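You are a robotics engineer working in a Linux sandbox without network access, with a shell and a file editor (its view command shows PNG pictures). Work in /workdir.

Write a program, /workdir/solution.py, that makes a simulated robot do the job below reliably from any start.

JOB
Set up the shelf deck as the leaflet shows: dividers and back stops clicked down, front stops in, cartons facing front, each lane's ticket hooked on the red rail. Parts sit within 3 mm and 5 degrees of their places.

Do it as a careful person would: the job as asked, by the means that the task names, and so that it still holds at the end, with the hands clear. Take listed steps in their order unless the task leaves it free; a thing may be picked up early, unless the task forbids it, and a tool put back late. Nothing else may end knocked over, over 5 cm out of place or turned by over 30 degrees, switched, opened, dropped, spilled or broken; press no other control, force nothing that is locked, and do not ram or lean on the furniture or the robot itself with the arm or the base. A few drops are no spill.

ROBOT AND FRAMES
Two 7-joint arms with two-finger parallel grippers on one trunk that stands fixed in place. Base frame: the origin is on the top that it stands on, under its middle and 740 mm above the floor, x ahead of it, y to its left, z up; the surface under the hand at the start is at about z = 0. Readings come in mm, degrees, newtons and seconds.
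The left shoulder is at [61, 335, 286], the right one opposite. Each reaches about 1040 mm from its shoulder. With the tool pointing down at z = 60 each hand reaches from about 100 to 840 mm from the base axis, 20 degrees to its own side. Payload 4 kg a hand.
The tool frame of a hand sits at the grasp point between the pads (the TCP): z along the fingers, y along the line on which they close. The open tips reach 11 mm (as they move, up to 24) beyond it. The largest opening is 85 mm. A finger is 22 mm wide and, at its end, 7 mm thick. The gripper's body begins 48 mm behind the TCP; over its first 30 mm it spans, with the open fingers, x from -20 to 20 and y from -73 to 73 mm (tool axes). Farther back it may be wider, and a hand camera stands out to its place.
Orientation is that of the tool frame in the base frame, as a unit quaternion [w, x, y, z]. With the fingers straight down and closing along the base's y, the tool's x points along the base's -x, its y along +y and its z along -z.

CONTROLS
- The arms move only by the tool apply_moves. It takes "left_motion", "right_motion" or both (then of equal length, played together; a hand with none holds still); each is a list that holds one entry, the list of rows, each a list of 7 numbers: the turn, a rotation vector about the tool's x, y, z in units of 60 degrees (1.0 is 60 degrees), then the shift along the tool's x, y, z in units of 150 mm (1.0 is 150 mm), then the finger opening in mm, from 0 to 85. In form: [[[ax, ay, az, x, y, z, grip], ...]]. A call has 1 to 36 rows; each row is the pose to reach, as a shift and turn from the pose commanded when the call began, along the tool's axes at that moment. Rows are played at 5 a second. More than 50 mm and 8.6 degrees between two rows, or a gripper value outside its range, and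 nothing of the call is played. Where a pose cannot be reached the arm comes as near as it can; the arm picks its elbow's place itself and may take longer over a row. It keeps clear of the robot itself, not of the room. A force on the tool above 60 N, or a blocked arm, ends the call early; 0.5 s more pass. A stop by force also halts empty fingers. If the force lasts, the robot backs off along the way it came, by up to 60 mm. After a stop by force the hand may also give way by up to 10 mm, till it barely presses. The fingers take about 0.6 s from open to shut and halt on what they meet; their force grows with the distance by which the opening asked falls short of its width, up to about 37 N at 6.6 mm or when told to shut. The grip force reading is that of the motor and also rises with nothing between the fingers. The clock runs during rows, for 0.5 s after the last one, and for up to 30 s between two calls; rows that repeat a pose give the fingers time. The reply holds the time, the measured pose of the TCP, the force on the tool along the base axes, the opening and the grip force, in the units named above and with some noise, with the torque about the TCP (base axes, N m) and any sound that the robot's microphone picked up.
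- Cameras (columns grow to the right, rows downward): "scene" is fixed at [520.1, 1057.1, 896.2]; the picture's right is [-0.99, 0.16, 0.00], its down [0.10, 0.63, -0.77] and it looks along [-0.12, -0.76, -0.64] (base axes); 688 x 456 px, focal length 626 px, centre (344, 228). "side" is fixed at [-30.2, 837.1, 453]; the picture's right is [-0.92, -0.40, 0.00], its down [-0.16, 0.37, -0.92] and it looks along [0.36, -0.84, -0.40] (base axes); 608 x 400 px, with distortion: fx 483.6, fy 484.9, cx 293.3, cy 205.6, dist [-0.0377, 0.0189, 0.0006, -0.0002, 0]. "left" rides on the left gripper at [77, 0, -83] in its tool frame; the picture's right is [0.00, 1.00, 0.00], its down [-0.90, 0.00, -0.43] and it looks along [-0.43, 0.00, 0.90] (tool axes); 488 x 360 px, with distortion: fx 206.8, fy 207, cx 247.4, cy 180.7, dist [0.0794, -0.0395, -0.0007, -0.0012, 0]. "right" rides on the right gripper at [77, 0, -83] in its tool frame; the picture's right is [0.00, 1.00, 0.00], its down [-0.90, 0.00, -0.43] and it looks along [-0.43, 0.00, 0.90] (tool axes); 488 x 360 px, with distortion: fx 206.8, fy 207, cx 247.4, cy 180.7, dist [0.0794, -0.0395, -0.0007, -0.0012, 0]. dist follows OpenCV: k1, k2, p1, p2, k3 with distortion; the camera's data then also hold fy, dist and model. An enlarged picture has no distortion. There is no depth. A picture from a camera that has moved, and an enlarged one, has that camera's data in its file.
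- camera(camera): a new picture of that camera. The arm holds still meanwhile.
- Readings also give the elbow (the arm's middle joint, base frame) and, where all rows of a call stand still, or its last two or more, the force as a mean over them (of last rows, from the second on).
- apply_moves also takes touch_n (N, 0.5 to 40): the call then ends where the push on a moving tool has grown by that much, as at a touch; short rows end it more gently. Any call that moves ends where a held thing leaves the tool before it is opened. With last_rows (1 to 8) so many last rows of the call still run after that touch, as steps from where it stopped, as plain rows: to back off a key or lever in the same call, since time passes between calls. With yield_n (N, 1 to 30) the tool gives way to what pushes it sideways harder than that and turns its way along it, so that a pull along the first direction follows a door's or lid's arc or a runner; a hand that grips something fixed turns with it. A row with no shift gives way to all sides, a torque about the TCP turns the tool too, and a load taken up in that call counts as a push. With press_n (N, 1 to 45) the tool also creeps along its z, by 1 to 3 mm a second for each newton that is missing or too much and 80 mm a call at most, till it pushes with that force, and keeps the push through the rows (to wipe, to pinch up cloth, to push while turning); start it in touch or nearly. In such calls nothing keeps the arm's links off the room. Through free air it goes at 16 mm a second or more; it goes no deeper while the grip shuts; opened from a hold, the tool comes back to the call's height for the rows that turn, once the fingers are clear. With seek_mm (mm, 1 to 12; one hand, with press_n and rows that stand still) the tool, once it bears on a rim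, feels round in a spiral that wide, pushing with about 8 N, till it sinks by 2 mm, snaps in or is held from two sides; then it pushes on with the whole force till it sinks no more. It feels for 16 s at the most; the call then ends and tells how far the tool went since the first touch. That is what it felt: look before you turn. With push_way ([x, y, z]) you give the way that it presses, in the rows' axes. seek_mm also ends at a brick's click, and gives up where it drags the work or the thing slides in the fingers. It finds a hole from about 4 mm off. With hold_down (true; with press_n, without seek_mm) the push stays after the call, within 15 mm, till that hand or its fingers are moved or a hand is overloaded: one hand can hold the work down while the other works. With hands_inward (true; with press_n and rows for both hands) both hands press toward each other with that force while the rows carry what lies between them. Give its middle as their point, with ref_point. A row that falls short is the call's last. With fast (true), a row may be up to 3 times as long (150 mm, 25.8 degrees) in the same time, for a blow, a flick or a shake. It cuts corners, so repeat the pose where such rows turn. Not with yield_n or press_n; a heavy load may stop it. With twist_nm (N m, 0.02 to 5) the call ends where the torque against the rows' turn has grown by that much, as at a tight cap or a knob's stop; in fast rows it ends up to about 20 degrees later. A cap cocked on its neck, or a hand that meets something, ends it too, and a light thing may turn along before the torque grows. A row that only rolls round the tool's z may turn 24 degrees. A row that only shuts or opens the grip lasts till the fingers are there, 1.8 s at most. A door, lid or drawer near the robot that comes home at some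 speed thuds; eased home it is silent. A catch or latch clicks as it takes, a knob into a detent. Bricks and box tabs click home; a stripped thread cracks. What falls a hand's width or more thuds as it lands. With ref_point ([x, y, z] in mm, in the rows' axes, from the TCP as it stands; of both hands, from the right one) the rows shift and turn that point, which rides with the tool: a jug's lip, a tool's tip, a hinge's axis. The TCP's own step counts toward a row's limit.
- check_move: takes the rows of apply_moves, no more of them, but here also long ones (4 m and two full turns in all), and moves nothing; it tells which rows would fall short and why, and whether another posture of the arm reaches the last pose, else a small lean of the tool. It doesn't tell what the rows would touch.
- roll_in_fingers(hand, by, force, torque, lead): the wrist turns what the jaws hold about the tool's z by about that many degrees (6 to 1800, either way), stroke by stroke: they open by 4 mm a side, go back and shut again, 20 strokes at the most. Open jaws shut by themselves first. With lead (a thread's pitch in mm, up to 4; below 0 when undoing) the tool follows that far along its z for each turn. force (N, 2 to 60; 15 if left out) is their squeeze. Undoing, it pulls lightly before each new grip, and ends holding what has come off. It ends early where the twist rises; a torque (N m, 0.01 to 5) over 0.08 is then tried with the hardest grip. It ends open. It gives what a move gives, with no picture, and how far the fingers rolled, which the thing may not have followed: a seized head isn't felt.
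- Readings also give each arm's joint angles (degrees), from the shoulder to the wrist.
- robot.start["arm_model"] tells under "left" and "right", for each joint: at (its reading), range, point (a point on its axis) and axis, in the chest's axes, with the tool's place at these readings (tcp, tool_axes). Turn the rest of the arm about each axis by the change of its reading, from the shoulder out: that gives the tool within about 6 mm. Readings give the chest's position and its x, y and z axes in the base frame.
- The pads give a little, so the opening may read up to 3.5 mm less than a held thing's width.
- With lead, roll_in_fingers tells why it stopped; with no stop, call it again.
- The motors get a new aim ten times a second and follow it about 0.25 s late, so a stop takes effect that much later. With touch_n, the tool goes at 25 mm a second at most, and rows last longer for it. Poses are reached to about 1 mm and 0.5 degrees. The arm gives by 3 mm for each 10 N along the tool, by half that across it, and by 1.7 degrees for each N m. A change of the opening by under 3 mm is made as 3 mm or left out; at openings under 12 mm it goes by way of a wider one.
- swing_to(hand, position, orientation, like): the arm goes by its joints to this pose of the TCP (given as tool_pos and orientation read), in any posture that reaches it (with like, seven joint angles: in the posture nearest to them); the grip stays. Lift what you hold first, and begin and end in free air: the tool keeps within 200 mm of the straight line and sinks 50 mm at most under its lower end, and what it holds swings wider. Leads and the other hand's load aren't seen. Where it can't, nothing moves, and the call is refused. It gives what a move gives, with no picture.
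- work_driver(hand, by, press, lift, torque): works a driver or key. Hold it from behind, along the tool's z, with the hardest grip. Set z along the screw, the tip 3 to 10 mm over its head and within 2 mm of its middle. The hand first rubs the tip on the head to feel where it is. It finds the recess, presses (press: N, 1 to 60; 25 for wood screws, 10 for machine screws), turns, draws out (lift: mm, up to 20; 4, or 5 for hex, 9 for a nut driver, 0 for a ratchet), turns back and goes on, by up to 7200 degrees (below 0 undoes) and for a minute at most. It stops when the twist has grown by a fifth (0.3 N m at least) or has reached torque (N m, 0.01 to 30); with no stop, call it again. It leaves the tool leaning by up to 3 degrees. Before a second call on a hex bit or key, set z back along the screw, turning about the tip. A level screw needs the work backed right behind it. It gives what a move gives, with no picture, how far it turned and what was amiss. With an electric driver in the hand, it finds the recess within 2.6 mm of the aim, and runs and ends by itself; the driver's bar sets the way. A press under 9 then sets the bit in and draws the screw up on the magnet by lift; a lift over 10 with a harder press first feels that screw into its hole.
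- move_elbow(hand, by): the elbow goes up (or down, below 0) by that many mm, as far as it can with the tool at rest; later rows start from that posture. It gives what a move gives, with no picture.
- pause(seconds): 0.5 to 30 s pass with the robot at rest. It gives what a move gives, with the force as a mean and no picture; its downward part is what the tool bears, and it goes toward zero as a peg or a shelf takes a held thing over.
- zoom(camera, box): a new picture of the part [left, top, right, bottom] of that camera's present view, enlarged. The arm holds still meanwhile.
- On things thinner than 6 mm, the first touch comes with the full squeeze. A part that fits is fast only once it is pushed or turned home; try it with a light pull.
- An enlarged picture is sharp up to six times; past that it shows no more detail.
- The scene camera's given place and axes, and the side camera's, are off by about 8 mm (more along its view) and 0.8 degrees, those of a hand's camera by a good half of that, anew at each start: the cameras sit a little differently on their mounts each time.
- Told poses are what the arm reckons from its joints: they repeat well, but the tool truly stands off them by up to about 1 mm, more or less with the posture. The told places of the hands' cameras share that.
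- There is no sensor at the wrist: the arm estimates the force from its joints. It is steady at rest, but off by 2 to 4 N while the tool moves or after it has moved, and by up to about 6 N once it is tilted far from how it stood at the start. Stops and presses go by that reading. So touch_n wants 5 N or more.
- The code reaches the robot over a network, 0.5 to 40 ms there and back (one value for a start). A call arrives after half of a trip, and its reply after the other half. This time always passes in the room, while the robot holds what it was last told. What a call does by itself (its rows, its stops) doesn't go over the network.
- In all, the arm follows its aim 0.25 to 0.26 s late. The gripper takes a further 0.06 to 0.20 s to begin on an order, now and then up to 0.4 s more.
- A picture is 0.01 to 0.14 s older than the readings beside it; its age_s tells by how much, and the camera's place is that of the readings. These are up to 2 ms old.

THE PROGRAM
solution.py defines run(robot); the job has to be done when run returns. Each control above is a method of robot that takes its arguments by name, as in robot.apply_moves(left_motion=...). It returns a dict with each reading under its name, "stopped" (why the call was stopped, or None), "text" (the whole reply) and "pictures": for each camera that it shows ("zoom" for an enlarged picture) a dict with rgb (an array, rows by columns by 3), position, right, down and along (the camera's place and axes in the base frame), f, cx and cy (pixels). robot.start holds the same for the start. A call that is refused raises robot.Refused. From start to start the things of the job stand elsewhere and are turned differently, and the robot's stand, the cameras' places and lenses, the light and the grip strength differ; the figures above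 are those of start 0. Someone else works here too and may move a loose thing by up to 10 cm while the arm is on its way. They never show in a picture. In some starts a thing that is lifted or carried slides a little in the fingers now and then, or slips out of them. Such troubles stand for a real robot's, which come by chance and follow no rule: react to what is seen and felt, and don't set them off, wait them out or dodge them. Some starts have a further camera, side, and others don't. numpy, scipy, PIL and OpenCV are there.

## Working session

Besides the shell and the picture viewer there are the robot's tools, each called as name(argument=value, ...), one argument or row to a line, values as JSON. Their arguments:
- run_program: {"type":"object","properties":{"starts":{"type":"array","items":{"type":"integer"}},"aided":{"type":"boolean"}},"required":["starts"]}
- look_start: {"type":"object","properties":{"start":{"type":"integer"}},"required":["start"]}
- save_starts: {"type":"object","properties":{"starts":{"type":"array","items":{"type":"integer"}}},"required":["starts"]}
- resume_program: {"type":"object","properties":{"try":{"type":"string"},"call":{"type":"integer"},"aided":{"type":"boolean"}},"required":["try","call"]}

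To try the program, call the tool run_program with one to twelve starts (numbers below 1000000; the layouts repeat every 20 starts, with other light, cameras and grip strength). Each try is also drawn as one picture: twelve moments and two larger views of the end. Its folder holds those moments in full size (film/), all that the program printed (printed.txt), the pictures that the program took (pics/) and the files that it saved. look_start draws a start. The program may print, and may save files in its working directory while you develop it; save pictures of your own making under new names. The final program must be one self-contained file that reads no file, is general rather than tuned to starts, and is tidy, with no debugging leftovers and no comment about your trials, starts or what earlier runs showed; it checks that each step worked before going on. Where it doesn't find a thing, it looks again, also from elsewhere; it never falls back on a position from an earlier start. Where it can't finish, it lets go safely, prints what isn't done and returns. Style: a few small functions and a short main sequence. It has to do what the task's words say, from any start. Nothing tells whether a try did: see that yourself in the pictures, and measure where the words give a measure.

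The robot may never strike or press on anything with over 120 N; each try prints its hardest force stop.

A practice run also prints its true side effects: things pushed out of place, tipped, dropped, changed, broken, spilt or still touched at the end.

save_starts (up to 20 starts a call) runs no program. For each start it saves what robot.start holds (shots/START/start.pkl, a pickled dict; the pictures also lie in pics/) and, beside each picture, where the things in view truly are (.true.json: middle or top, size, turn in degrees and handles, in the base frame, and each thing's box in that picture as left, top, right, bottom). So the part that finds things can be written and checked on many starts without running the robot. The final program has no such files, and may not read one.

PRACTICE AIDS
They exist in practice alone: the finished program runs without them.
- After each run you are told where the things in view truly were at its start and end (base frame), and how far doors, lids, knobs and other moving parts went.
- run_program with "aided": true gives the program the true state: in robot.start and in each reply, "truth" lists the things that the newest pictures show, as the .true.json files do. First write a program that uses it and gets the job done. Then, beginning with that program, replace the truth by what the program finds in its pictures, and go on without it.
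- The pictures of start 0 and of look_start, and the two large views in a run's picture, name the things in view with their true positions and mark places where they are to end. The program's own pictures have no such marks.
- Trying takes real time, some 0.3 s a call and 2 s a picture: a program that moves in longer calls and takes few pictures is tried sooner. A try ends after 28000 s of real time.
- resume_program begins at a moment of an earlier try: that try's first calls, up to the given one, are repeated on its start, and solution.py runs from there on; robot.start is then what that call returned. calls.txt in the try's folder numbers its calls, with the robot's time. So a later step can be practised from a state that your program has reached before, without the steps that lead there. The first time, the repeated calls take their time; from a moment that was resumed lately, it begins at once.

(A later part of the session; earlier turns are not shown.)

```bash
cd /workdir; cut -c1-200 runs/038_start100/log.txt | sed -n '401,700p' | grep -v " go " | grep -v unwound | head -230
```

```text
1426 c580 801.9    bearings 2 0.65 [-0.54 -0.00 0.03]
1427 c580 801.9    anchor left 0.67 981 [-0.08 0.03 0.01] [2.72 0.55 -0.73]
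1428 c580 801.9    anchor right 0.72 705 [-0.77 0.11 0.12] [0.59 -1.24 -0.91]
1431 c582 801.9   sits 0.99 [0.10 0.49 0.15 -0.56 0.17 1.93] 0.53 2.01
1431 c582 801.9 plan ticket pink [200.2 -211.5 20.0 -13.4 0.00 0.00] left total 6.2 w 48 pick [191.4 -209.4 69.1 166.6 0.00 0.00] put [261.4 132.5 73.2 -179.9 -0.00 0.00]  crowd 0.90 4.0
1442 c592 817.1   seen 0.99 [1.46 1.96 -0.03] 0.47
1447 c594 823.8   at [-0.24 -0.59 -0.04 -0.04 -0.31 -0.05] [-0.80 0.40 1.90]
1448 c595 825.3   grip 48.0 41.2 [-0.60 0.30 1.80]
1464 c602 835.5    bearings 1 0.65 [0.48 0.50 0.12]
1465 c602 835.5    anchor right 0.66 732 [0.55 0.65 -0.10] [1.36 -1.36 -1.03]
1468 c604 835.5   hold 2 0.86 [-0.82 0.06 3.1 -0.01 -0.43 0.06]
1468 c604 835.5    print ticket pink [261.3 133.0 61.7 -0.06 0.37 0.22] 0 [0.35 -0.73]
1475 c606 840.9   touch -1.65 [-0.51 -0.54] [-1.50 -0.20 -0.90]
1475 c606 840.9   centre 1 -0.00 -0.54 -1.65
1477 c607 841.8   centre 1 -0.00 -0.54 1.25
1479 c608 842.7   centre 1 -0.00 -0.44 1.35
1490 c613 847.0    bearings 2 0.65 [-0.15 0.09 0.12]
1491 c613 847.0    anchor left 0.37 75 [0.40 -0.04 -0.03] [2.80 0.51 -0.74]
1491 c613 847.0    anchor right 0.66 710 [-0.08 0.12 -0.00] [0.81 -2.01 -0.93]
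1496 c615 847.0   sits 0.69 [0.05 -1.49 -0.66 0.14 0.14 -0.64] 1.63 0.67
1497 c615 847.0 plan ticket blue [216.9 -135.2 20.0 -13.7 0.00 0.00] left total 4.8 w 48 pick [205.4 -132.4 68.9 166.3 10.0 0.00] put [258.8 4.5 72.9 -179.9 10.0 0.00]  crowd 0.72 3.5
1506 c625 860.2   seen 0.87 [2.66 1.84 -0.03] 0.74
1510 c627 866.7   at [1.05 -0.68 0.70 0.00 0.15 -0.05] [-0.70 0.10 1.90]
1512 c628 868.0   grip 48.0 41.0 [-0.90 0.10 2.10]
1529 c635 876.6    bearings 2 0.63 [-0.72 -0.92 0.15]
1530 c635 876.6    anchor left 0.62 136 [0.30 0.27 0.01] [2.80 0.51 -0.74]
1531 c635 876.6    anchor right 0.70 721 [-0.64 -0.92 -0.04] [0.89 -2.13 -0.93]
1536 c637 876.6   hold 2 0.87 [0.71 0.20 0.14 -0.05 -0.37 -0.04]
1536 c637 876.6    print ticket blue [262.7 4.0 63.8 -0.07 0.42 0.07] 0 [0.35 -0.44]
1541 c639 883.3   touch -0.09 [0.72 -0.38] [0.10 1.00 3.7]
1541 c639 883.3   centre 1 0.00 -0.38 -0.09
1541 c639 883.3   centre 1 0.00 -0.38 -0.09
1541 c639 883.3   centre 1 0.00 -0.38 -0.09
1552 c644 887.9    bearings 2 0.59 [-0.29 -0.07 0.16]
1552 c644 887.9    anchor left 0.65 371 [-0.20 1.90 -0.16] [2.50 0.25 -0.75]
1553 c644 887.9    anchor right 0.67 714 [-0.16 -0.07 0.04] [1.53 -1.21 -0.89]
1557 c646 887.9   sits 0.99 [0.23 -2.47 -0.64 0.17 -0.02 -0.00] 2.57 0.17
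1557 c646 887.9 plan ticket blue [270.8 2.07 23.4 0.07 -0.01 0.17] right total 7.4 w 48 pick [259.0 1.91 72.3 -180.0 10.0 -0.17] put [258.8 4.5 72.9 -179.9 10.0 0.00]  crowd 3.6 3.5
1557 c646 887.9 TROUBLE a ticket is off its place
1557 c646 887.9 plan ticket blue [270.8 2.07 23.4 0.07 -0.01 0.17] right total 7.4 w 48 pick [259.0 1.91 72.3 -180.0 10.0 -0.17] put [258.8 4.5 72.9 -179.9 10.0 0.00]  crowd 3.6 3.5
1569 c656 903.6   seen 1.00 [0.11 0.17 -0.01] 0.17
1573 c658 910.2   at [0.77 0.56 -0.27 -0.17 -0.16 0.11] [0.00 -1.10 2.30]
1575 c659 911.7   grip 48.0 41.5 [0.10 -1.20 2.30]
1587 c666 919.7    bearings 2 0.62 [0.13 -1.50 0.11]
1587 c666 919.7 MOVED deck 0.62 [0.13 -1.50 0.11]
1587 c666 919.7    anchor left 0.64 704 [-0.01 -0.00 -0.03] [2.70 -1.65 -0.58]
1588 c666 919.7    anchor right 0.57 216 [0.01 0.02 0.01] [1.69 -1.14 -0.93]
1592 c668 919.7   hold 2 0.94 [0.39 0.11 -1.37 0.00 -0.27 0.01]
1592 c668 919.7    print ticket blue [262.9 4.7 65.1 -0.24 0.24 0.02] 0 [0.35 -0.55]
1598 c670 926.4   touch 0.73 [0.94 -0.46] [0.40 -1.00 1.90]
1598 c670 926.4   centre 1.73 0.00 -0.47 0.73
1598 c670 926.4   centre 1.73 0.00 -0.47 0.73
1598 c670 926.4   centre 1.73 0.00 -0.47 0.73
1606 c675 930.9    bearings 2 0.57 [0.19 -0.13 -0.08]
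1607 c675 930.9    anchor left 0.62 685 [0.08 -0.06 -0.02] [2.71 -1.65 -0.55]
1607 c675 930.9    anchor right 0.69 350 [0.23 1.82 0.04] [1.68 -1.16 -0.94]
1610 c677 930.9   sits 0.93 [0.39 -2.26 0.16 0.02 -0.42 0.24] 2.29 0.48
1611 c677 930.9 plan ticket blue [271.3 0.58 24.2 0.42 -0.41 0.02] left total 7.1 w 48 pick [262.0 0.50 73.3 -179.6 0.41 -0.02] put [261.8 2.80 73.2 -179.8 -0.00 0.00]  crowd 3.1 4.0
1611 c677 930.9 TROUBLE a ticket is off its place
1611 c677 930.9 plan ticket blue [271.3 0.58 24.2 0.42 -0.41 0.02] left total 7.1 w 48 pick [262.0 0.50 73.3 -179.6 0.41 -0.02] put [261.8 2.80 73.2 -179.8 -0.00 0.00]  crowd 3.1 4.0
1622 c687 946.8   seen 0.97 [0.40 1.22 -0.00] 0.15
1626 c689 953.0   at [-0.54 -0.51 -0.22 -0.25 0.04 -0.12] [-0.10 -0.10 0.80]
1629 c690 954.5   grip 48.0 41.2 [-0.30 0.60 3.1]
1641 c697 962.7    bearings 1 0.71 [-0.32 -0.21 0.06]
1641 c697 962.7    anchor right 0.69 718 [-0.27 -0.20 -0.00] [1.45 -2.98 -0.98]
1644 c699 962.7   hold 2 0.94 [-0.70 0.32 1.40 -0.02 -1.37 0.51]
1644 c699 962.7    print ticket blue [261.6 2.73 62.6 -0.28 1.30 -0.03] 0 [0.35 -0.81]
1650 c701 967.9   touch -1.39 [-0.47 -0.40] [-0.50 -0.20 2.40]
1650 c701 967.9   centre 1 -0.00 -0.40 -1.39
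1652 c702 968.8   centre 1 -0.00 -0.40 0.41
1652 c702 968.8   centre 1 -0.00 -0.40 0.41
1660 c707 973.3    bearings 2 0.66 [-0.13 0.21 0.06]
1660 c707 973.3    anchor left 0.65 79 [0.05 1.08 0.01] [2.64 -1.59 -0.53]
1660 c707 973.3    anchor right 0.70 717 [-0.11 0.00 -0.01] [1.72 -2.79 -0.98]
1664 c709 973.3   sits 0.69 [0.37 -1.28 -0.41 0.14 0.01 -0.20] 1.39 0.25
1664 c709 973.3 plan ticket green [182.8 -287.7 20.0 -12.7 0.00 0.00] left total 11.1 w 48 pick [174.0 -285.8 69.1 167.3 0.00 0.00] put [261.6 66.8 73.2 -179.8 -0.00 0.00]  crowd 0.90 4.1
1672 c719 986.5   seen 0.99 [1.19 -0.91 -0.03] 0.09
1677 c721 992.9   at [0.11 0.20 0.35 -0.03 -0.22 -0.07] [0.70 -0.50 2.00]
1679 c722 994.4   grip 48.0 41.6 [0.70 -0.30 2.20]
1694 c729 1004.4    bearings 1 0.61 [0.40 0.44 -0.07]
1695 c729 1004.4    anchor right 0.64 615 [0.38 0.51 -0.20] [1.82 -2.79 -0.97]
1699 c731 1004.4   hold 2 0.98 [-0.47 0.32 1.21 -0.06 -0.20 0.19]
1699 c731 1004.4    print ticket green [261.1 66.7 62.7 0.16 -0.13 -0.17] 0 [0.35 -0.26]
1705 c733 1009.9   touch -1.43 [-0.44 -0.74] [-0.30 -0.80 3.1]
1705 c733 1009.9   centre 5 -0.00 -0.74 -1.43
1706 c734 1011.0   centre 5 -0.00 -0.14 4.8
1706 c734 1011.0   centre 5 -0.00 -0.14 4.8
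1712 c739 1015.3    bearings 2 0.66 [-0.05 0.13 0.06]
1713 c739 1015.3    anchor left 0.75 55 [-0.12 0.39 -0.00] [2.59 -2.67 -0.54]
1713 c739 1015.3    anchor right 0.68 599 [0.09 0.23 -0.21] [1.44 -3.3 -0.77]
1717 c741 1015.3   sits 0.96 [0.26 -0.73 -0.79 0.05 0.32 -0.06] 1.11 0.33
1718 c742 1015.3    check: left hand would fall short: row 25 (row 25: the arm would meet the robot's body; short by 0.0 mm and 4.0 degrees; another posture of the arm reaches the last pose)
1719 c743 1015.3    check: left hand would fall short: row 28 (row 28: the arm would meet the robot's body; short by 0.0 mm and 4.0 degrees; another posture of the arm reaches the last pose)
1720 c744 1015.3    check: left hand would fall short: row 27 (row 27: the arm would meet the robot's body; short by 0.0 mm and 4.0 degrees; another posture of the arm reaches the last pose)
1726 c750 1026.2    check: left hand would fall short: row 25 (row 25: the arm would meet the robot's body; short by 0.0 mm and 4.0 degrees; another posture of the arm reaches the last pose)
1726 c751 1026.2    check: left hand would fall short: row 28 (row 28: the arm would meet the robot's body; short by 0.0 mm and 4.0 degrees; another posture of the arm reaches the last pose)
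1727 c752 1026.2    check: left hand would fall short: row 27 (row 27: the arm would meet the robot's body; short by 0.0 mm and 4.0 degrees; another posture of the arm reaches the last pose)
1731 c756 1030.2    check: left hand would fall short: row 25 (row 25: the arm would meet the robot's body; short by 0.0 mm and 4.0 degrees; another posture of the arm reaches the last pose)
1731 c757 1030.2    check: left hand would fall short: row 25 (row 25: the arm would meet the robot's body; short by 0.0 mm and 4.0 degrees; another posture of the arm reaches the last pose)
1732 c758 1030.2    check: left hand would fall short: row 25 (row 25: the arm would meet the robot's body; short by 0.0 mm and 4.0 degrees; another posture of the arm reaches the last pose)
1752 c783 1055.4    anchor left 0.79 796 [-0.07 0.32 -0.04] [2.71 -3.1 -0.53]
1753 c783 1055.4    anchor left 0.77 710 [0.12 0.20 -0.10] [2.78 -3.4 -0.49]
1753 c783 1055.4    anchor left 0.79 661 [-0.04 -0.25 0.00] [2.59 -3.3 -0.43]
1753 c783 1055.4    anchor left 0.74 712 [-0.07 0.10 -0.22] [2.75 -2.81 -0.54]
1753 c783 1055.4    anchor right 0.78 718 [0.56 -1.05 -0.06] [1.36 -3.5 -0.56]
1753 c783 1055.4   inspect carton pink
1755 c783 1055.4   sits 0.85 [0.41 0.03 0.05 0.49 0.11 -0.03] 0.41 0.50
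1755 c783 1055.4   inspect carton pink
1756 c783 1055.4   sits 0.91 [-0.12 -0.31 -0.03 0.20 0.45 -0.36] 0.33 0.61
1756 c783 1055.4   inspect carton green
1757 c783 1055.4   sits 0.94 [-0.22 1.13 0.01 0.29 0.21 1.73] 1.15 1.76
1757 c783 1055.4   inspect carton green
1758 c783 1055.4   sits 0.87 [0.09 -0.02 0.17 0.17 -0.05 -0.47] 0.19 0.50
1758 c783 1055.4   inspect carton blue
1759 c783 1055.4   sits 0.85 [-0.25 -0.02 -0.05 -0.58 -0.04 -0.36] 0.25 0.69
1759 c783 1055.4   inspect carton blue
1760 c783 1055.4   sits 0.92 [-0.38 0.10 0.09 -0.54 0.57 -0.59] 0.40 0.98
1760 c783 1055.4   inspect ticket pink
1761 c783 1055.4   sits 0.76 [0.30 -2.26 0.02 -0.27 -0.29 -0.23] 2.28 0.45
1762 c783 1055.4 plan ticket pink [270.8 128.5 24.0 -0.05 -0.29 -0.27] right total 12.3 w 48 pick [258.8 128.7 72.9 180.0 10.3 0.27] put [258.6 130.8 72.9 -179.8 10.0 0.00]  crowd 8.0 3.4
1762 c783 1055.4 TROUBLE a ticket is off its place
1762 c783 1055.4 plan ticket pink [270.8 128.5 24.0 -0.05 -0.29 -0.27] right total 12.3 w 48 pick [258.8 128.7 72.9 180.0 10.3 0.27] put [258.6 130.8 72.9 -179.8 10.0 0.00]  crowd 8.0 3.4
1771 c788 1068.1   seen 0.96 [0.06 1.07 -0.02] 0.37
1776 c790 1074.4   at [0.48 -0.25 -1.09 -0.07 0.04 0.29] [0.10 0.20 3.7]
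1778 c791 1075.7   grip 48.0 40.8 [0.40 -0.10 5.5]
1790 c798 1083.2    bearings 2 0.60 [0.67 -1.74 -0.05]
1790 c798 1083.2 MOVED deck 0.60 [0.67 -1.74 -0.05]
1790 c798 1083.2    anchor left 0.69 711 [0.01 0.03 0.10] [2.78 -3.2 -0.32]
1790 c798 1083.2    anchor right 0.51 208 [-1.07 0.03 -0.02] [0.80 -2.49 -0.50]
1794 c800 1083.2   hold 2 0.88 [0.86 0.36 -1.38 0.05 -0.96 -0.05]
1794 c800 1083.2    print ticket pink [263.5 131.0 65.2 0.29 0.79 0.02] 0 [0.35 -1.06]
1799 c802 1089.7   touch 1.56 [0.93 0.01] [1.50 -2.80 8.1]
1799 c802 1089.7   centre 3 0.00 0.01 1.56
1799 c802 1089.7   centre 3 0.00 0.01 1.56
1799 c802 1089.7   centre 3 0.00 0.01 1.56
1808 c807 1094.6    bearings 2 0.59 [-0.09 -0.11 -0.02]
1808 c807 1094.6    anchor left 0.67 712 [-0.06 -0.10 -0.00] [2.76 -3.2 -0.41]
1808 c807 1094.6    anchor right 0.44 357 [-0.45 -0.12 0.05] [1.87 -2.52 -0.48]
1811 c809 1094.6   sits 0.88 [0.13 0.18 0.10 0.02 -0.29 -0.15] 0.25 0.33
1818 c815 1105.1    check: left hand would fall short: row 15, 16, 19 (row 15: joint 6, 7 at its end (1 is at the shoulder); short by 1.0 mm and 12.0 degrees; another posture of the arm reaches the la
1819 c816 1105.1    check: left hand would fall short: row 16, 17, 18 (row 16: joint 6, 7 at its end (1 is at the shoulder); short by 2.0 mm and 12.0 degrees; another posture of the arm reaches the la
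1820 c817 1105.1    check: left hand would fall short: row 15, 16, 19 (row 15: joint 6, 7 at its end (1 is at the shoulder); short by 2.0 mm and 13.0 degrees; another posture of the arm reaches the la
1840 c840 1125.6    anchor left 0.76 651 [-0.29 1.64 -0.19] [2.82 -3.1 -0.41]
1841 c840 1125.6    anchor left 0.56 783 [-0.66 -0.93 -0.05] [3.1 -4.7 -0.23]
1841 c840 1125.6    anchor left 0.70 747 [-0.80 1.49 -0.08] [3.5 -2.16 -0.36]
1841 c840 1125.6    anchor left 0.77 653 [-0.53 1.21 0.09] [3.6 -4.6 -0.33]
1841 c840 1125.6    anchor left 0.72 710 [-0.93 1.10 -0.26] [3.4 -4.3 -0.50]
1841 c840 1125.6   inspect carton pink
1843 c840 1125.6   sits 0.81 [0.36 0.08 -0.04 0.30 0.17 0.12] 0.37 0.37
1843 c840 1125.6   inspect carton pink
1844 c840 1125.6   sits 0.78 [-0.53 -0.10 -0.15 0.21 0.87 -0.34] 0.56 0.96
1844 c840 1125.6   inspect carton green
1845 c840 1125.6   sits 0.78 [-0.97 0.99 0.00 -0.03 1.11 1.75] 1.38 2.07
1845 c840 1125.6   inspect carton green
1846 c840 1125.6   sits 0.87 [0.05 0.07 -0.13 -0.11 0.08 -0.48] 0.16 0.50
1846 c840 1125.6   inspect carton blue
1847 c840 1125.6   sits 0.84 [-0.04 0.34 -0.12 -0.29 -0.05 -0.31] 0.37 0.43
1847 c840 1125.6   inspect carton blue
1848 c840 1125.6   sits 0.78 [-0.85 0.80 0.01 0.09 1.24 -0.39] 1.17 1.30
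1848 c840 1125.6   inspect ticket pink
1850 c840 1125.6   sits 0.72 [-0.26 -2.07 -0.65 0.01 0.06 0.37] 2.18 0.37
1850 c840 1125.6 plan ticket pink [270.9 127.1 23.4 0.49 0.06 0.00] right total 12.0 w 48 pick [259.1 127.0 72.3 -179.5 9.9 -0.00] put [259.3 129.1 72.9 -179.9 10.0 0.00]  crowd 7.8 3.4
1850 c840 1125.6 TROUBLE a ticket is off its place
1850 c840 1125.6 plan ticket pink [270.9 127.1 23.4 0.49 0.06 0.00] right total 12.0 w 48 pick [259.1 127.0 72.3 -179.5 9.9 -0.00] put [259.3 129.1 72.9 -179.9 10.0 0.00]  crowd 7.8 3.4
1867 c850 1149.4   seen 0.89 [0.76 2.45 -0.01] 0.03
1872 c852 1155.7   at [-0.35 -0.85 -1.95 -0.16 0.14 -0.08] [-1.10 -0.80 3.7]
1875 c853 1157.2   grip 48.0 41.4 [-1.50 -2.40 6.4]
1888 c860 1164.6    bearings 2 0.62 [0.88 -1.49 0.02]
1888 c860 1164.6 MOVED deck 0.62 [0.88 -1.49 0.02]
1889 c860 1164.6    anchor left 0.68 709 [0.00 0.07 0.15] [3.8 -4.2 -0.15]
1889 c860 1164.6    anchor right 0.44 202 [-0.66 0.37 0.01] [1.87 -2.52 -0.48]
1893 c862 1164.6   hold 2 0.81 [-0.52 -0.00 -0.56 0.02 -0.17 0.57]
1893 c862 1164.6    print ticket pink [263.1 128.8 64.5 -0.44 0.44 0.11] 0 [0.35 -1.35]
1899 c864 1171.3   touch -0.16 [-0.42 0.60] [0.80 -0.30 3.8]
1899 c864 1171.3   centre 2 -0.00 0.60 -0.16
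1901 c865 1172.2   centre 2 -0.00 0.00 -0.38
1902 c866 1173.2   centre 2 -0.00 -0.10 2.92
1908 c871 1177.5    bearings 2 0.58 [-0.12 0.02 -0.04]
1908 c871 1177.5    anchor left 0.68 708 [-0.06 -0.00 0.06] [3.8 -4.3 -0.30]
1909 c871 1177.5    anchor right 0.36 354 [-0.28 0.57 0.04] [1.87 -2.52 -0.48]
1911 c873 1177.5   sits 0.91 [-0.18 -0.58 -0.10 0.01 -0.15 0.21] 0.61 0.26
1917 c879 1188.7    check: left hand would fall short: row 15, 16 (row 15: joint 6, 7 at its end (1 is at the shoulder); short by 1.0 mm and 12.0 degrees; another posture of the arm reaches the last p
1918 c880 1188.7    check: left hand would fall short: row 16, 17, 18 (row 16: joint 6, 7 at its end (1 is at the shoulder); short by 1.0 mm and 13.0 degrees; another posture of the arm reaches the la
1919 c881 1188.7    check: left hand would fall short: row 15, 16, 19 (row 15: joint 6, 7 at its end (1 is at the shoulder); short by 1.0 mm and 13.0 degrees; another posture of the arm reaches the la
1937 c904 1209.1    anchor left 0.51 656 [-0.26 -0.44 -0.02] [3.8 -4.3 -0.36]
1938 c904 1209.1    anchor left 0.57 782 [-0.67 -0.68 -0.02] [4.1 -3.8 -0.34]
1938 c904 1209.1    anchor left 0.50 714 [-0.83 -0.35 -0.02] [4.5 -3.6 -0.34]
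1938 c904 1209.1    anchor left 0.74 655 [-0.47 1.69 0.06] [4.5 -3.6 -0.34]
1939 c904 1209.1    anchor left 0.73 706 [-0.71 1.43 -0.21] [4.3 -6.0 -0.42]
1939 c904 1209.1   inspect carton pink
1940 c904 1209.1   sits 0.71 [0.36 0.13 0.08 0.36 0.15 0.08] 0.39 0.40
1940 c904 1209.1   inspect carton pink
1941 c904 1209.1   sits 0.75 [-0.05 2.35 0.06 0.22 0.37 -0.35] 2.35 0.55
1941 c904 1209.1   inspect carton green
1942 c904 1209.1   sits 0.77 [-0.42 3.4 0.13 0.02 0.40 1.67] 3.4 1.72
1942 c904 1209.1 TROUBLE a carton is off its place
1943 c904 1209.1 ASIDE carton [313.7 67.1 34.1 1.82 0.41 0.03]
1945 c904 1209.1 TROUBLE a carton is not where it was
1951 c905 1209.1    check: left hand would fall short: row 13, 14, 15 (row 13: joint 6, 7 at its end (1 is at the shoulder); short by 2.0 mm and 28.0 degrees; another posture of the arm reaches the la
1952 c906 1209.1    check: left hand would fall short: row 13, 14, 15 (row 13: joint 6, 7 at its end (1 is at the shoulder); short by 2.0 mm and 28.0 degrees; another posture of the arm reaches the la
1953 c907 1209.1    check: left hand would fall short: row 13, 14, 15 (row 13: joint 6, 7 at its end (1 is at the shoulder); short by 2.0 mm and 28.0 degrees; another posture of the arm reaches the la
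1953 c908 1209.1    check: left hand would fall short: row 13, 14, 15 (row 13: joint 6, 7 at its end (1 is at the shoulder); short by 2.0 mm and 28.0 degrees; another posture of the arm reaches the la
1954 c909 1209.1    check: left hand would fall short: row 13, 14, 15 (row 13: joint 6, 7 at its end (1 is at the shoulder); short by 2.0 mm and 28.0 degrees; another posture of the arm reaches the la
1955 c910 1209.1    check: left hand would fall short: row 13, 14, 15 (row 13: joint 6, 7 at its end (1 is at the shoulder); short by 2.0 mm and 28.0 degrees; another posture of the arm reaches the la
1976 c933 1238.9    check carton [350.2 128.0 84.1] 0.82 2
1976 c933 1238.9    check carton [350.0 63.9 83.9] 0.67 4
1976 c933 1238.9    check carton [350.1 0.19 83.9] 0.82 2
1976 c933 1238.9    check carton [313.8 0.56 84.0] 0.79 2
1976 c933 1238.9    check ticket [271.7 127.1 42.9] 0.63 2
1976 c933 1238.9    check ticket [272.3 62.9 42.2] 0.84 2
1976 c933 1238.9    check ticket [272.6 -1.63 42.6] 0.78 2
1980 c933 1238.9    option carton green 0.19 [578.7 -8.1 100.0 -11.7 0.00 180.0] True
1980 c933 1238.9    option carton green 0.18 [569.4 44.0 28.0 10.2 0.00 90.0] True
1980 c933 1238.9    option carton green 0.17 [576.5 -84.9 28.0 -5.0 0.00 -90.0] True
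1986 c933 1238.9    likely [0.20 0.16 0.08 0.00] turned [0.22 0.20 0.21 0.20] [0.21 0.17 0.21 0.21]
1994 c934 1238.9    check: left hand would fall short: row 13, 14, 15 (row 13: joint 6, 7 at its end (1 is at the shoulder); short by 3.0 mm and 23.0 degrees; another posture of the arm reaches the la
1995 c935 1238.9    check: left hand would fall short: row 14, 15, 16 (row 14: joint 6, 7 at its end (1 is at the shoulder); short by 2.0 mm and 24.0 degrees; another posture of the arm reaches the la
1996 c936 1238.9    check: left hand would fall short: row 13, 14, 15 (row 13: joint 6, 7 at its end (1 is at the shoulder); short by 2.0 mm and 25.0 degrees; another posture of the arm reaches the la
1997 c937 1238.9    check: left hand would fall short: row 13, 14, 15 (row 13: joint 6, 7 at its end (1 is at the shoulder); short by 3.0 mm and 23.0 degrees; another posture of the arm reaches the la
1997 c938 1238.9    check: left hand would fall short: row 14, 15, 16 (row 14: joint 6, 7 at its end (1 is at the shoulder); short by 2.0 mm and 24.0 degrees; another posture of the arm reaches the la
1998 c939 1238.9    check: left hand would fall short: row 13, 14, 15 (row 13: joint 6, 7 at its end (1 is at the shoulder); short by 2.0 mm and 25.0 degrees; another posture of the arm reaches the la
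```

```bash
cd /workdir; cat dev/src/30_vision.py dev/src/45_scene.py
```

```text
# ---------------------------------------------------------------- pictures

def camera_pose(picture):
    T = pose(*picture["position"])
    T[:3, :3] = Rotation.from_matrix(np.c_[picture["right"], picture["down"], picture["along"]]).as_matrix()
    return T


class View:
    """A picture without distortion, and the camera that took it."""

    def __init__(self, picture, arm):
        self.f, self.centre = picture["f"], np.array([picture["cx"], picture["cy"]]) - 0.5
        self.rgb = np.ascontiguousarray(picture["rgb"])
        self.valid = np.ones(self.rgb.shape[:2], np.uint8)
        if "dist" in picture:
            K = np.array([[self.f, 0, self.centre[0]], [0, self.f, self.centre[1]], [0, 0, 1]])
            lens, size = K.copy(), self.rgb.shape[1::-1]
            lens[1, 1] = picture["fy"]
            maps = cv2.initUndistortRectifyMap(lens, np.array(picture["dist"]), None, K, size, cv2.CV_32FC1)
            self.rgb = cv2.remap(self.rgb, *maps, cv2.INTER_CUBIC, borderMode=cv2.BORDER_REPLICATE)
            self.valid = cv2.remap(self.valid, *maps, cv2.INTER_NEAREST)
        self.valid = cv2.erode(self.valid, np.ones((7, 7)), borderValue=0)
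        self.log = cv2.GaussianBlur(np.log(self.rgb.astype(np.float32) + 15), (0, 0), 0.8)
        self.arm, self.shift, self.told, self.edge_maps = arm, arm.shift, camera_pose(picture), {}
        self.hands = [(hand_shape(round(a.gap), whole=a is not arm), a.tool) for a in (arm, arm.other)]

    @property
    def camera(self):
        return self.shift @ self.told @ self.arm.mount

    def project(self, points, camera=None):
        q = apply(inverse(self.camera if camera is None else camera), points)
        return self.f * q[..., :2] / np.maximum(q[..., 2:], 1.0) + self.centre

    def scale(self, point):
        """Pixels per mm at a point."""
        return self.f / max(apply(inverse(self.camera), point)[2], 20.0)

    def lookup(self, image, points):
        """The values of a map of this picture at some points; the border's for those beyond it."""
        u, v = np.rint(self.project(points)).astype(int).T
        return image[v.clip(0, image.shape[0] - 1), u.clip(0, image.shape[1] - 1)]

    def shows(self, points, others=()):
        """Which points lie in the picture and are hidden neither by the hands nor by other things."""
        ok = self.lookup(self.valid, points) > 0
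        for shape, T, margin in [(*hand, 0.5) for hand in self.hands] + [(*other, -0.05) for other in others]:
            back = inverse(T)
            ok &= ~shape.hides(apply(back, points), apply(back, self.camera[:3, 3]), margin)
        return ok

    def free(self):
        """The pixels that the hands leave free."""
        u, v = np.meshgrid(*(np.arange(2, n, 4) for n in self.valid.shape[::-1]))
        rays = np.c_[(np.c_[u.ravel(), v.ravel()] - self.centre) / self.f, np.ones(u.size)]
        free = self.shows(apply(self.camera, 500 * rays)).reshape(u.shape).astype(np.float32)
        return cv2.resize(cv2.erode(free, np.ones((3, 3))), self.valid.shape[::-1])

    def tints(self):
        """The tints of the pixels, measured from the table's."""
        tints = self.log @ TINTS
        spots = spread_over(np.arange(100, 650, 15), np.arange(-500, 560, 15), [0])[:, :3, 3]
        table = np.vstack([self.lookup(tints, spots[self.shows(spots)]), *tints[30::100, 30::100]])
        return tints - np.float32([np.percentile(table[:, 0], 35), *np.median(table[:, 1:], axis=0)])

    def contours(self):
        """For each pixel, how clearly an edge passes through it, and the angle of that edge's normal."""
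        gx, gy = (cv2.Sobel(self.log, cv2.CV_32F, *order, scale=1 / 8) for order in ((1, 0), (0, 1)))
        xx, yy, xy = (cv2.blur((a * b).mean(2), (3, 3)) for a, b in ((gx, gx), (gy, gy), (gx, gy)))
        return np.clip((np.hypot(xx - yy, 2 * xy) ** 0.5 - 0.008) / 0.03, 0, 1), 0.5 * np.arctan2(2 * xy, xx - yy)

    def without(self, bodies):
        """A copy whose contours leave out the hands and the edges of some bodies."""
        mask = np.zeros(self.valid.shape, np.uint8)
        for shape, T in bodies:
            use = shape.seen_from(apply(inverse(T), self.camera[:3, 3]))
            ends = np.stack([self.project(apply(T, (shape.points + k * shape.tangents)[use])) for k in (-4, 4)], 1)
            thickness = round(3 + 2 * self.scale(T[:3, 3]))
            cv2.polylines(mask, ends.clip(-999, 1999).round().astype(np.int32), False, 1, thickness)
        view = copy.copy(self)
        view.contours, view.edge_maps = (self.contours[0] * (1 - mask) * self.free, self.contours[1]), {}
        return view

    def likeness(self, colour):
        mean, spread = np.float32(COLOURS[colour])
        return np.exp(-0.125 * (((self.tints - mean) / spread) ** 2).sum(2) ** 2)


class Edges:
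    """For the visible edge points of a shape at a pose, the edges found beside them in a view."""

    def __init__(self, shape, T, view, reach, others=()):
        points = apply(T, shape.points)
        use = shape.seen_from(apply(inverse(T), view.camera[:3, 3])) & view.shows(points, others)
        self.view, self.count, self.scale = view, use.sum(), view.scale(points.mean(0))
        self.points, self.normals, self.found = np.zeros((0, 3)), np.zeros((0, 2)), np.zeros((0, 2))
        if not self.count:
            return
        uv = view.project(points[use])
        along = view.project(apply(T, shape.points + 0.01 * shape.tangents)[use]) - uv
        along /= np.linalg.norm(along, axis=1, keepdims=True) + 1e-12
        across = along[:, ::-1] * [-1, 1]
        radius = max(2.0, reach * self.scale)
        s = np.arange(-int(2 * radius) - 2, int(2 * radius) + 3) / 2
        lines = [np.float32((uv + e * along)[:, None] + s[:, None] * across[:, None]) for e in (-1.5, 0, 1.5)]
        cuts = [cv2.remap(view.log, xy, None, cv2.INTER_LINEAR, borderMode=cv2.BORDER_REPLICATE) for xy in lines]
        profile = np.mean(cuts, axis=0)
        g = 2 * np.sqrt((np.gradient(profile, axis=1) ** 2).mean(2))
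        peak = (g[:, 1:-1] >= g[:, :-2]) & (g[:, 1:-1] >= g[:, 2:]) & (g[:, 1:-1] > 0.012)
        merit = peak * np.sqrt(g[:, 1:-1]) * np.exp(-(s[1:-1] / radius) ** 2)
        i, k = np.arange(len(uv)), merit.argmax(1) + 1
        before, at, after = g[i, k - 1], g[i, k], g[i, k + 1]
        shift = s[k] + 0.25 * (before - after) / np.minimum(before - 2 * at + after, -1e-9)
        hit = merit.max(1) > 0
        self.points, self.normals, self.found = shape.points[use][hit], across[hit], (uv + shift[:, None] * across)[hit]

    def errors(self, T, camera=None):
        """How far, in mm, the shape's edges at pose T miss the found ones."""
        uv = self.view.project(apply(T, self.points), camera)
        return ((uv - self.found) * self.normals).sum(1) / self.scale


def solve(errors, x, sigma, spread):
    """Robust least squares, from x on, for small corrections whose expected sizes are sigma (0: fixed).

    Neighbouring edge points err alike, so that each counts for a fraction of a measurement."""
    sigma, x = np.array(sigma, float), x.copy()
    free = np.flatnonzero(sigma)
    for _ in range(4):
        e = errors(x)
        J = np.array([errors(x + 0.01 * np.eye(len(x))[k]) - e for k in free]).T / 0.01
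        w = 1 / (1 + (e / spread) ** 2) / max(spread, 0.3) ** 2 / 12
        prior = np.diag(sigma[free] ** -2.0)
        x[free] -= np.linalg.solve(J.T * w @ J + prior, J.T * w @ e + prior @ x[free])
    return x


def fit(shape, T, views, sigma, reach=3.0, others=(), pivot=None, x=np.zeros(6)):
    """Pull a shape onto the edges in the views. Its pose changes along and about the pivot's axes, from x on.

    Returns the pose and the share of its visible edge points that have an edge on them."""
    pivot = T if pivot is None else pivot
    start = inverse(pivot) @ T
    T = pivot @ twist(x) @ start
    for r in [reach * 0.7 ** k for k in range(12) if reach * 0.7 ** k > 0.7] + [0.7, 0.7]:
        edges = [Edges(shape, T, view, r, others) for view in views]
        if sum(len(e.points) for e in edges) < 8:
            return T, 0.0
        spread = max(r / 4, 0.4 / max(e.scale for e in edges))
        x = solve(lambda v: np.concatenate([e.errors(pivot @ twist(v) @ start) for e in edges]), x, sigma, spread)
        T = pivot @ twist(x) @ start
    hits = sum((np.abs(e.errors(T)) < max(0.5, 1.0 / e.scale)).sum() for e in edges)
    return T, hits / sum(e.count for e in edges)


def edge_maps(view, tolerance):
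    """For eight directions, how clearly an edge of that direction passes within tolerance pixels."""
    strength, angle = view.contours
    disc = cv2.getStructuringElement(cv2.MORPH_ELLIPSE, (2 * int(tolerance / 2) + 1,) * 2)
    sines = [np.sin(angle - k * np.pi / 8) for k in range(8)]
    maps = [cv2.dilate(strength * np.square(np.square(np.square(sine))), disc) for sine in sines]
    return np.dstack([cv2.GaussianBlur(m, (0, 0), max(tolerance / 3, 0.5)) for m in maps]).astype(np.float16)


def edge_scores(shape, poses, view, tolerance, count=100):
    """How well the edges in a view bear out each of many poses of a shape, from 0 to 1."""
    pixels = round(tolerance * view.scale(poses[:, :3, 3].mean(0)))
    if pixels not in view.edge_maps:
        view.edge_maps[pixels] = edge_maps(view, pixels)
    maps = view.edge_maps[pixels]
    pick = np.linspace(0, len(shape.points) - 1, count).astype(int)
    points, tangents, n1, n2 = (a[pick].astype(np.float32) for a in (shape.points, shape.tangents, shape.n1, shape.n2))
    h, w = view.valid.shape
    scores = []
    for M in np.array_split((inverse(view.camera) @ poses).astype(np.float32), len(poses) // 4000 + 1):
        turn = M[:, :3, :3].transpose(0, 2, 1)
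        q, d = points @ turn + M[:, None, :3, 3], tangents @ turn
        facing = np.minimum((n1 @ turn * q).sum(2), (n2 @ turn * q).sum(2)) < 0
        xy = q[..., :2] / np.maximum(q[..., 2:], 1)
        along = d[..., :2] - xy * d[..., 2:]
        k = np.rint(np.arctan2(along[..., 1], along[..., 0]) * 8 / np.pi).astype(int) % 8
        u, v = np.rint(view.f * xy + view.centre).astype(int).transpose(2, 0, 1)
        inside = (u >= 0) & (u < w) & (v >= 0) & (v < h)
        value = np.where(inside, maps[v * inside, u * inside, k], 0.15)
        scores.append((value * facing).sum(1) / np.maximum(facing.sum(1), 1))
    return np.concatenate(scores)


def refit(shape, T, views, sigma, others, pivot, slides):
    """Fit a shape from where it was, from the likeliest of some slides, and then from the likeliest poses close by.

    The further tries free a fit that has caught the wrong one of two neighbouring edges."""
    start, best = inverse(pivot) @ T, fit(shape, T, views, sigma, 3, others, pivot)
    shakes = np.random.default_rng(0).normal(0, 0.6, (1500, 6)) * sigma
    for changes, tolerance, count in ((slides, 2.0, 1), (shakes, 0.7, 2)):
        changes = changes + untwist(inverse(pivot) @ best[0] @ inverse(start))
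        scores = sum(edge_scores(shape, pivot @ twist(changes) @ start, view, tolerance) for view in views)
        for change in changes[np.argsort(-scores)[:count]]:
            other = fit(shape, T, views, sigma, 1 + tolerance, others, pivot, change)
            best = other if other[1] > best[1] + 0.05 else best
    return best


def spread_over(xs, ys, yaws, rest=np.eye(4)):
    """All poses with these places and turns on the top, for one way of resting on it."""
    poses = np.repeat(np.array([pose(yaw=a) @ rest for a in yaws])[None], len(xs) * len(ys), axis=0)
    poses[:, :, :2, 3] += np.stack(np.meshgrid(xs, ys), -1).reshape(-1, 1, 2)
    return poses.reshape(-1, 4, 4)
# ---------------------------------------------------------------- getting about

class Scene:
    """The two arms and what is known of the things round them."""

    def __init__(self, robot):
        self.robot, self.things, self.lost, self.deck = robot, [], [], None
        self.left, self.right = self.arms = Arm(robot, "left"), Arm(robot, "right")
        self.left.other, self.right.other = self.right, self.left
        self.posts = [(COLUMN, pose(*arm.shoulder[:2])) for arm in self.arms] + [(TRUNK, np.eye(4))]

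    def add(self, kind, T, colour=None):
        self.things.append(Thing(kind, colour, T, origin=T))
        return self.things[-1]

    def lose(self, thing):
        self.lost.append(thing)
        self.things = [t for t in self.things if t is not thing or t is self.deck]

    def is_filled(self, kind, place):
        return any(t.kind is kind and t.seat is not None and offset(t.seat, place)[0] < 1 for t in self.things)

    def loose_parts(self):
        return [thing for thing in self.things if thing.kind.grasps and thing.seat is None]

    def nearest_first(self, point):
        return sorted(self.arms, key=lambda arm: -arm.side * point[1])

    def move_deck(self, T):
        shift = T @ inverse(self.deck.pose)
        for thing in self.things:
            if thing is self.deck or thing.seat is not None:
                thing.pose = shift @ thing.pose

    def bodies(self, *but):
        return [(thing.shape, thing.pose) for thing in self.things if thing not in but]

    def frame(self, *but):
        """The deck and the parts that are clicked onto it as one shape, and all other bodies."""
        fixed = [t for t in self.things if t.kind.clicks and t.seat is not None and t not in but]
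        solids = [apply(t.seat, solid) for t in fixed for solid in t.shape.solids]
        return Shape(DECK.solids + solids, DECK.rims), self.bodies(self.deck, *fixed)

    def overhead(self, bodies, T, margin=20.0):
        """A tool pose raised so far that the bodies which go with it pass over all the parts."""
        held = [arm.load for arm in self.arms]
        tops = [t.corners[:, 2].max() for t in self.things if t.kind is not LEAFLETS and t not in held]
        lowest = min(apply(U, shape.corners)[:, 2].min() for shape, U in bodies)
        return raised(T, max(0.0, max(tops + [100.0]) + margin - lowest))

    def room(self, arm, T, limit):
        """How far, up to a limit, a hand and its load stay from the leaflet, the robot's posts and the other hand."""
        tall = [(t.shape, t.pose) for t in self.things if t.kind is LEAFLETS] + self.posts + arm.other.bodies()
        return min(gap_between(shape, U, tall, limit) for shape, U in arm.bodies(T))


def hands_clear(poses, other_tool, margin):
    """Whether an open hand that goes through some poses keeps its distance from the other hand."""
    return all(gap_between(hand_shape(85), T, [(hand_shape(85), other_tool)], margin) >= margin for T in poses)


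def routes(scene, arm, target):
    """Ways up, across and down to a pose: the plain one first, then higher ones and ones that bow outward."""
    level = max(scene.overhead(arm.bodies(pose(z=-T[2, 3]) @ T), np.eye(4))[2, 3]
                for T in [arm.tool] + arm.line(arm.tool, target, 100))
    limit = min(scene.room(arm, arm.tool, 30), scene.room(arm, target, 30)) - 5
    for extra, bow in ((0, 0), (60, 0), (30, 100), (130, 0), (30, -100)):
        A, B = (raised(T, max(0, level + extra - T[2, 3])) for T in (arm.tool, target))
        across = arm.line(A, B)
        if bow:
            via = pose(x=bow) @ across[len(across) // 2]
            across = arm.line(A, via) + arm.line(via, B)
        up = arm.line(arm.tool, A, 30) + [A] if A[2, 3] > arm.tool[2, 3] + 1 else []
        down = [B] + arm.line(B, target, 30) if B[2, 3] > target[2, 3] + 1 else []
        if limit > 0 and all(scene.room(arm, T, limit) >= limit for T in up + across + down):
            yield up + across + down


def go(scene, arm, target):
    """Take the first route that the arm can follow, and tell whether there was one."""
    apart = arm.side * (apply(target, [0, 0, -200]) - apply(arm.other.tool, [0, 0, -200]))[1]
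    if apart < 60 or not hands_clear([target], arm.other.tool, 30):
        return False
    for route in itertools.islice(routes(scene, arm, target), 3):
        if arm.can_follow(route):
            arm.play(route)
            note("  go", arm.name, target[:3, 3], len(route), offset(arm.tool, target), arm.wrist(arm.tool), arm.joints, arm.elbow[2])  #DEV
            return True
    return False


def withdraw(scene, arm):
    """Lift an empty hand clear of the parts, and only then open it wide."""
    arm.move(scene.overhead(arm.bodies(), arm.tool), 25)
    arm.fingers(85)


def unwind(scene, arm):
    if offset(arm.tool, arm.rest)[0] > 10:
        go(scene, arm, arm.rest)
    arm.swing_to_rest()
    note("  unwound", arm.name, arm.joints)  #DEV


def park(scene, arm):
    if offset(arm.tool, arm.aside)[0] > 10:
        unwind(scene, arm)
        go(scene, arm, arm.aside)


def untangle(scene):
    for arm in 2 * scene.arms:
        with contextlib.suppress(Stuck):
            park(scene, arm)


def get_to(scene, arm, target):
    """Go to a pose. Where that fails, get the other arm out of the way, and then this one into its plain posture."""
    for remedy, hindrance in ((park, arm.other), (unwind, arm)):
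        if go(scene, arm, target):
            return True
        remedy(scene, hindrance)
    return go(scene, arm, target)


def travel(scene, arm, target):
    if not get_to(scene, arm, target):
        arm.mishaps.append(target)
        raise Failed(f"the {arm.name} arm finds no way")


def make_room(scene, arm, poses, margin=30):
    """See to it that an arm can go through some poses, and park the other if that is in the way."""
    if not (hands_clear(poses, arm.other.tool, margin) and arm.can_follow(poses)):
        park(scene, arm.other)
        if not arm.can_follow(poses):
            arm.mishaps.append(poses[-1])
            raise Failed(f"the {arm.name} arm does not get there")
```

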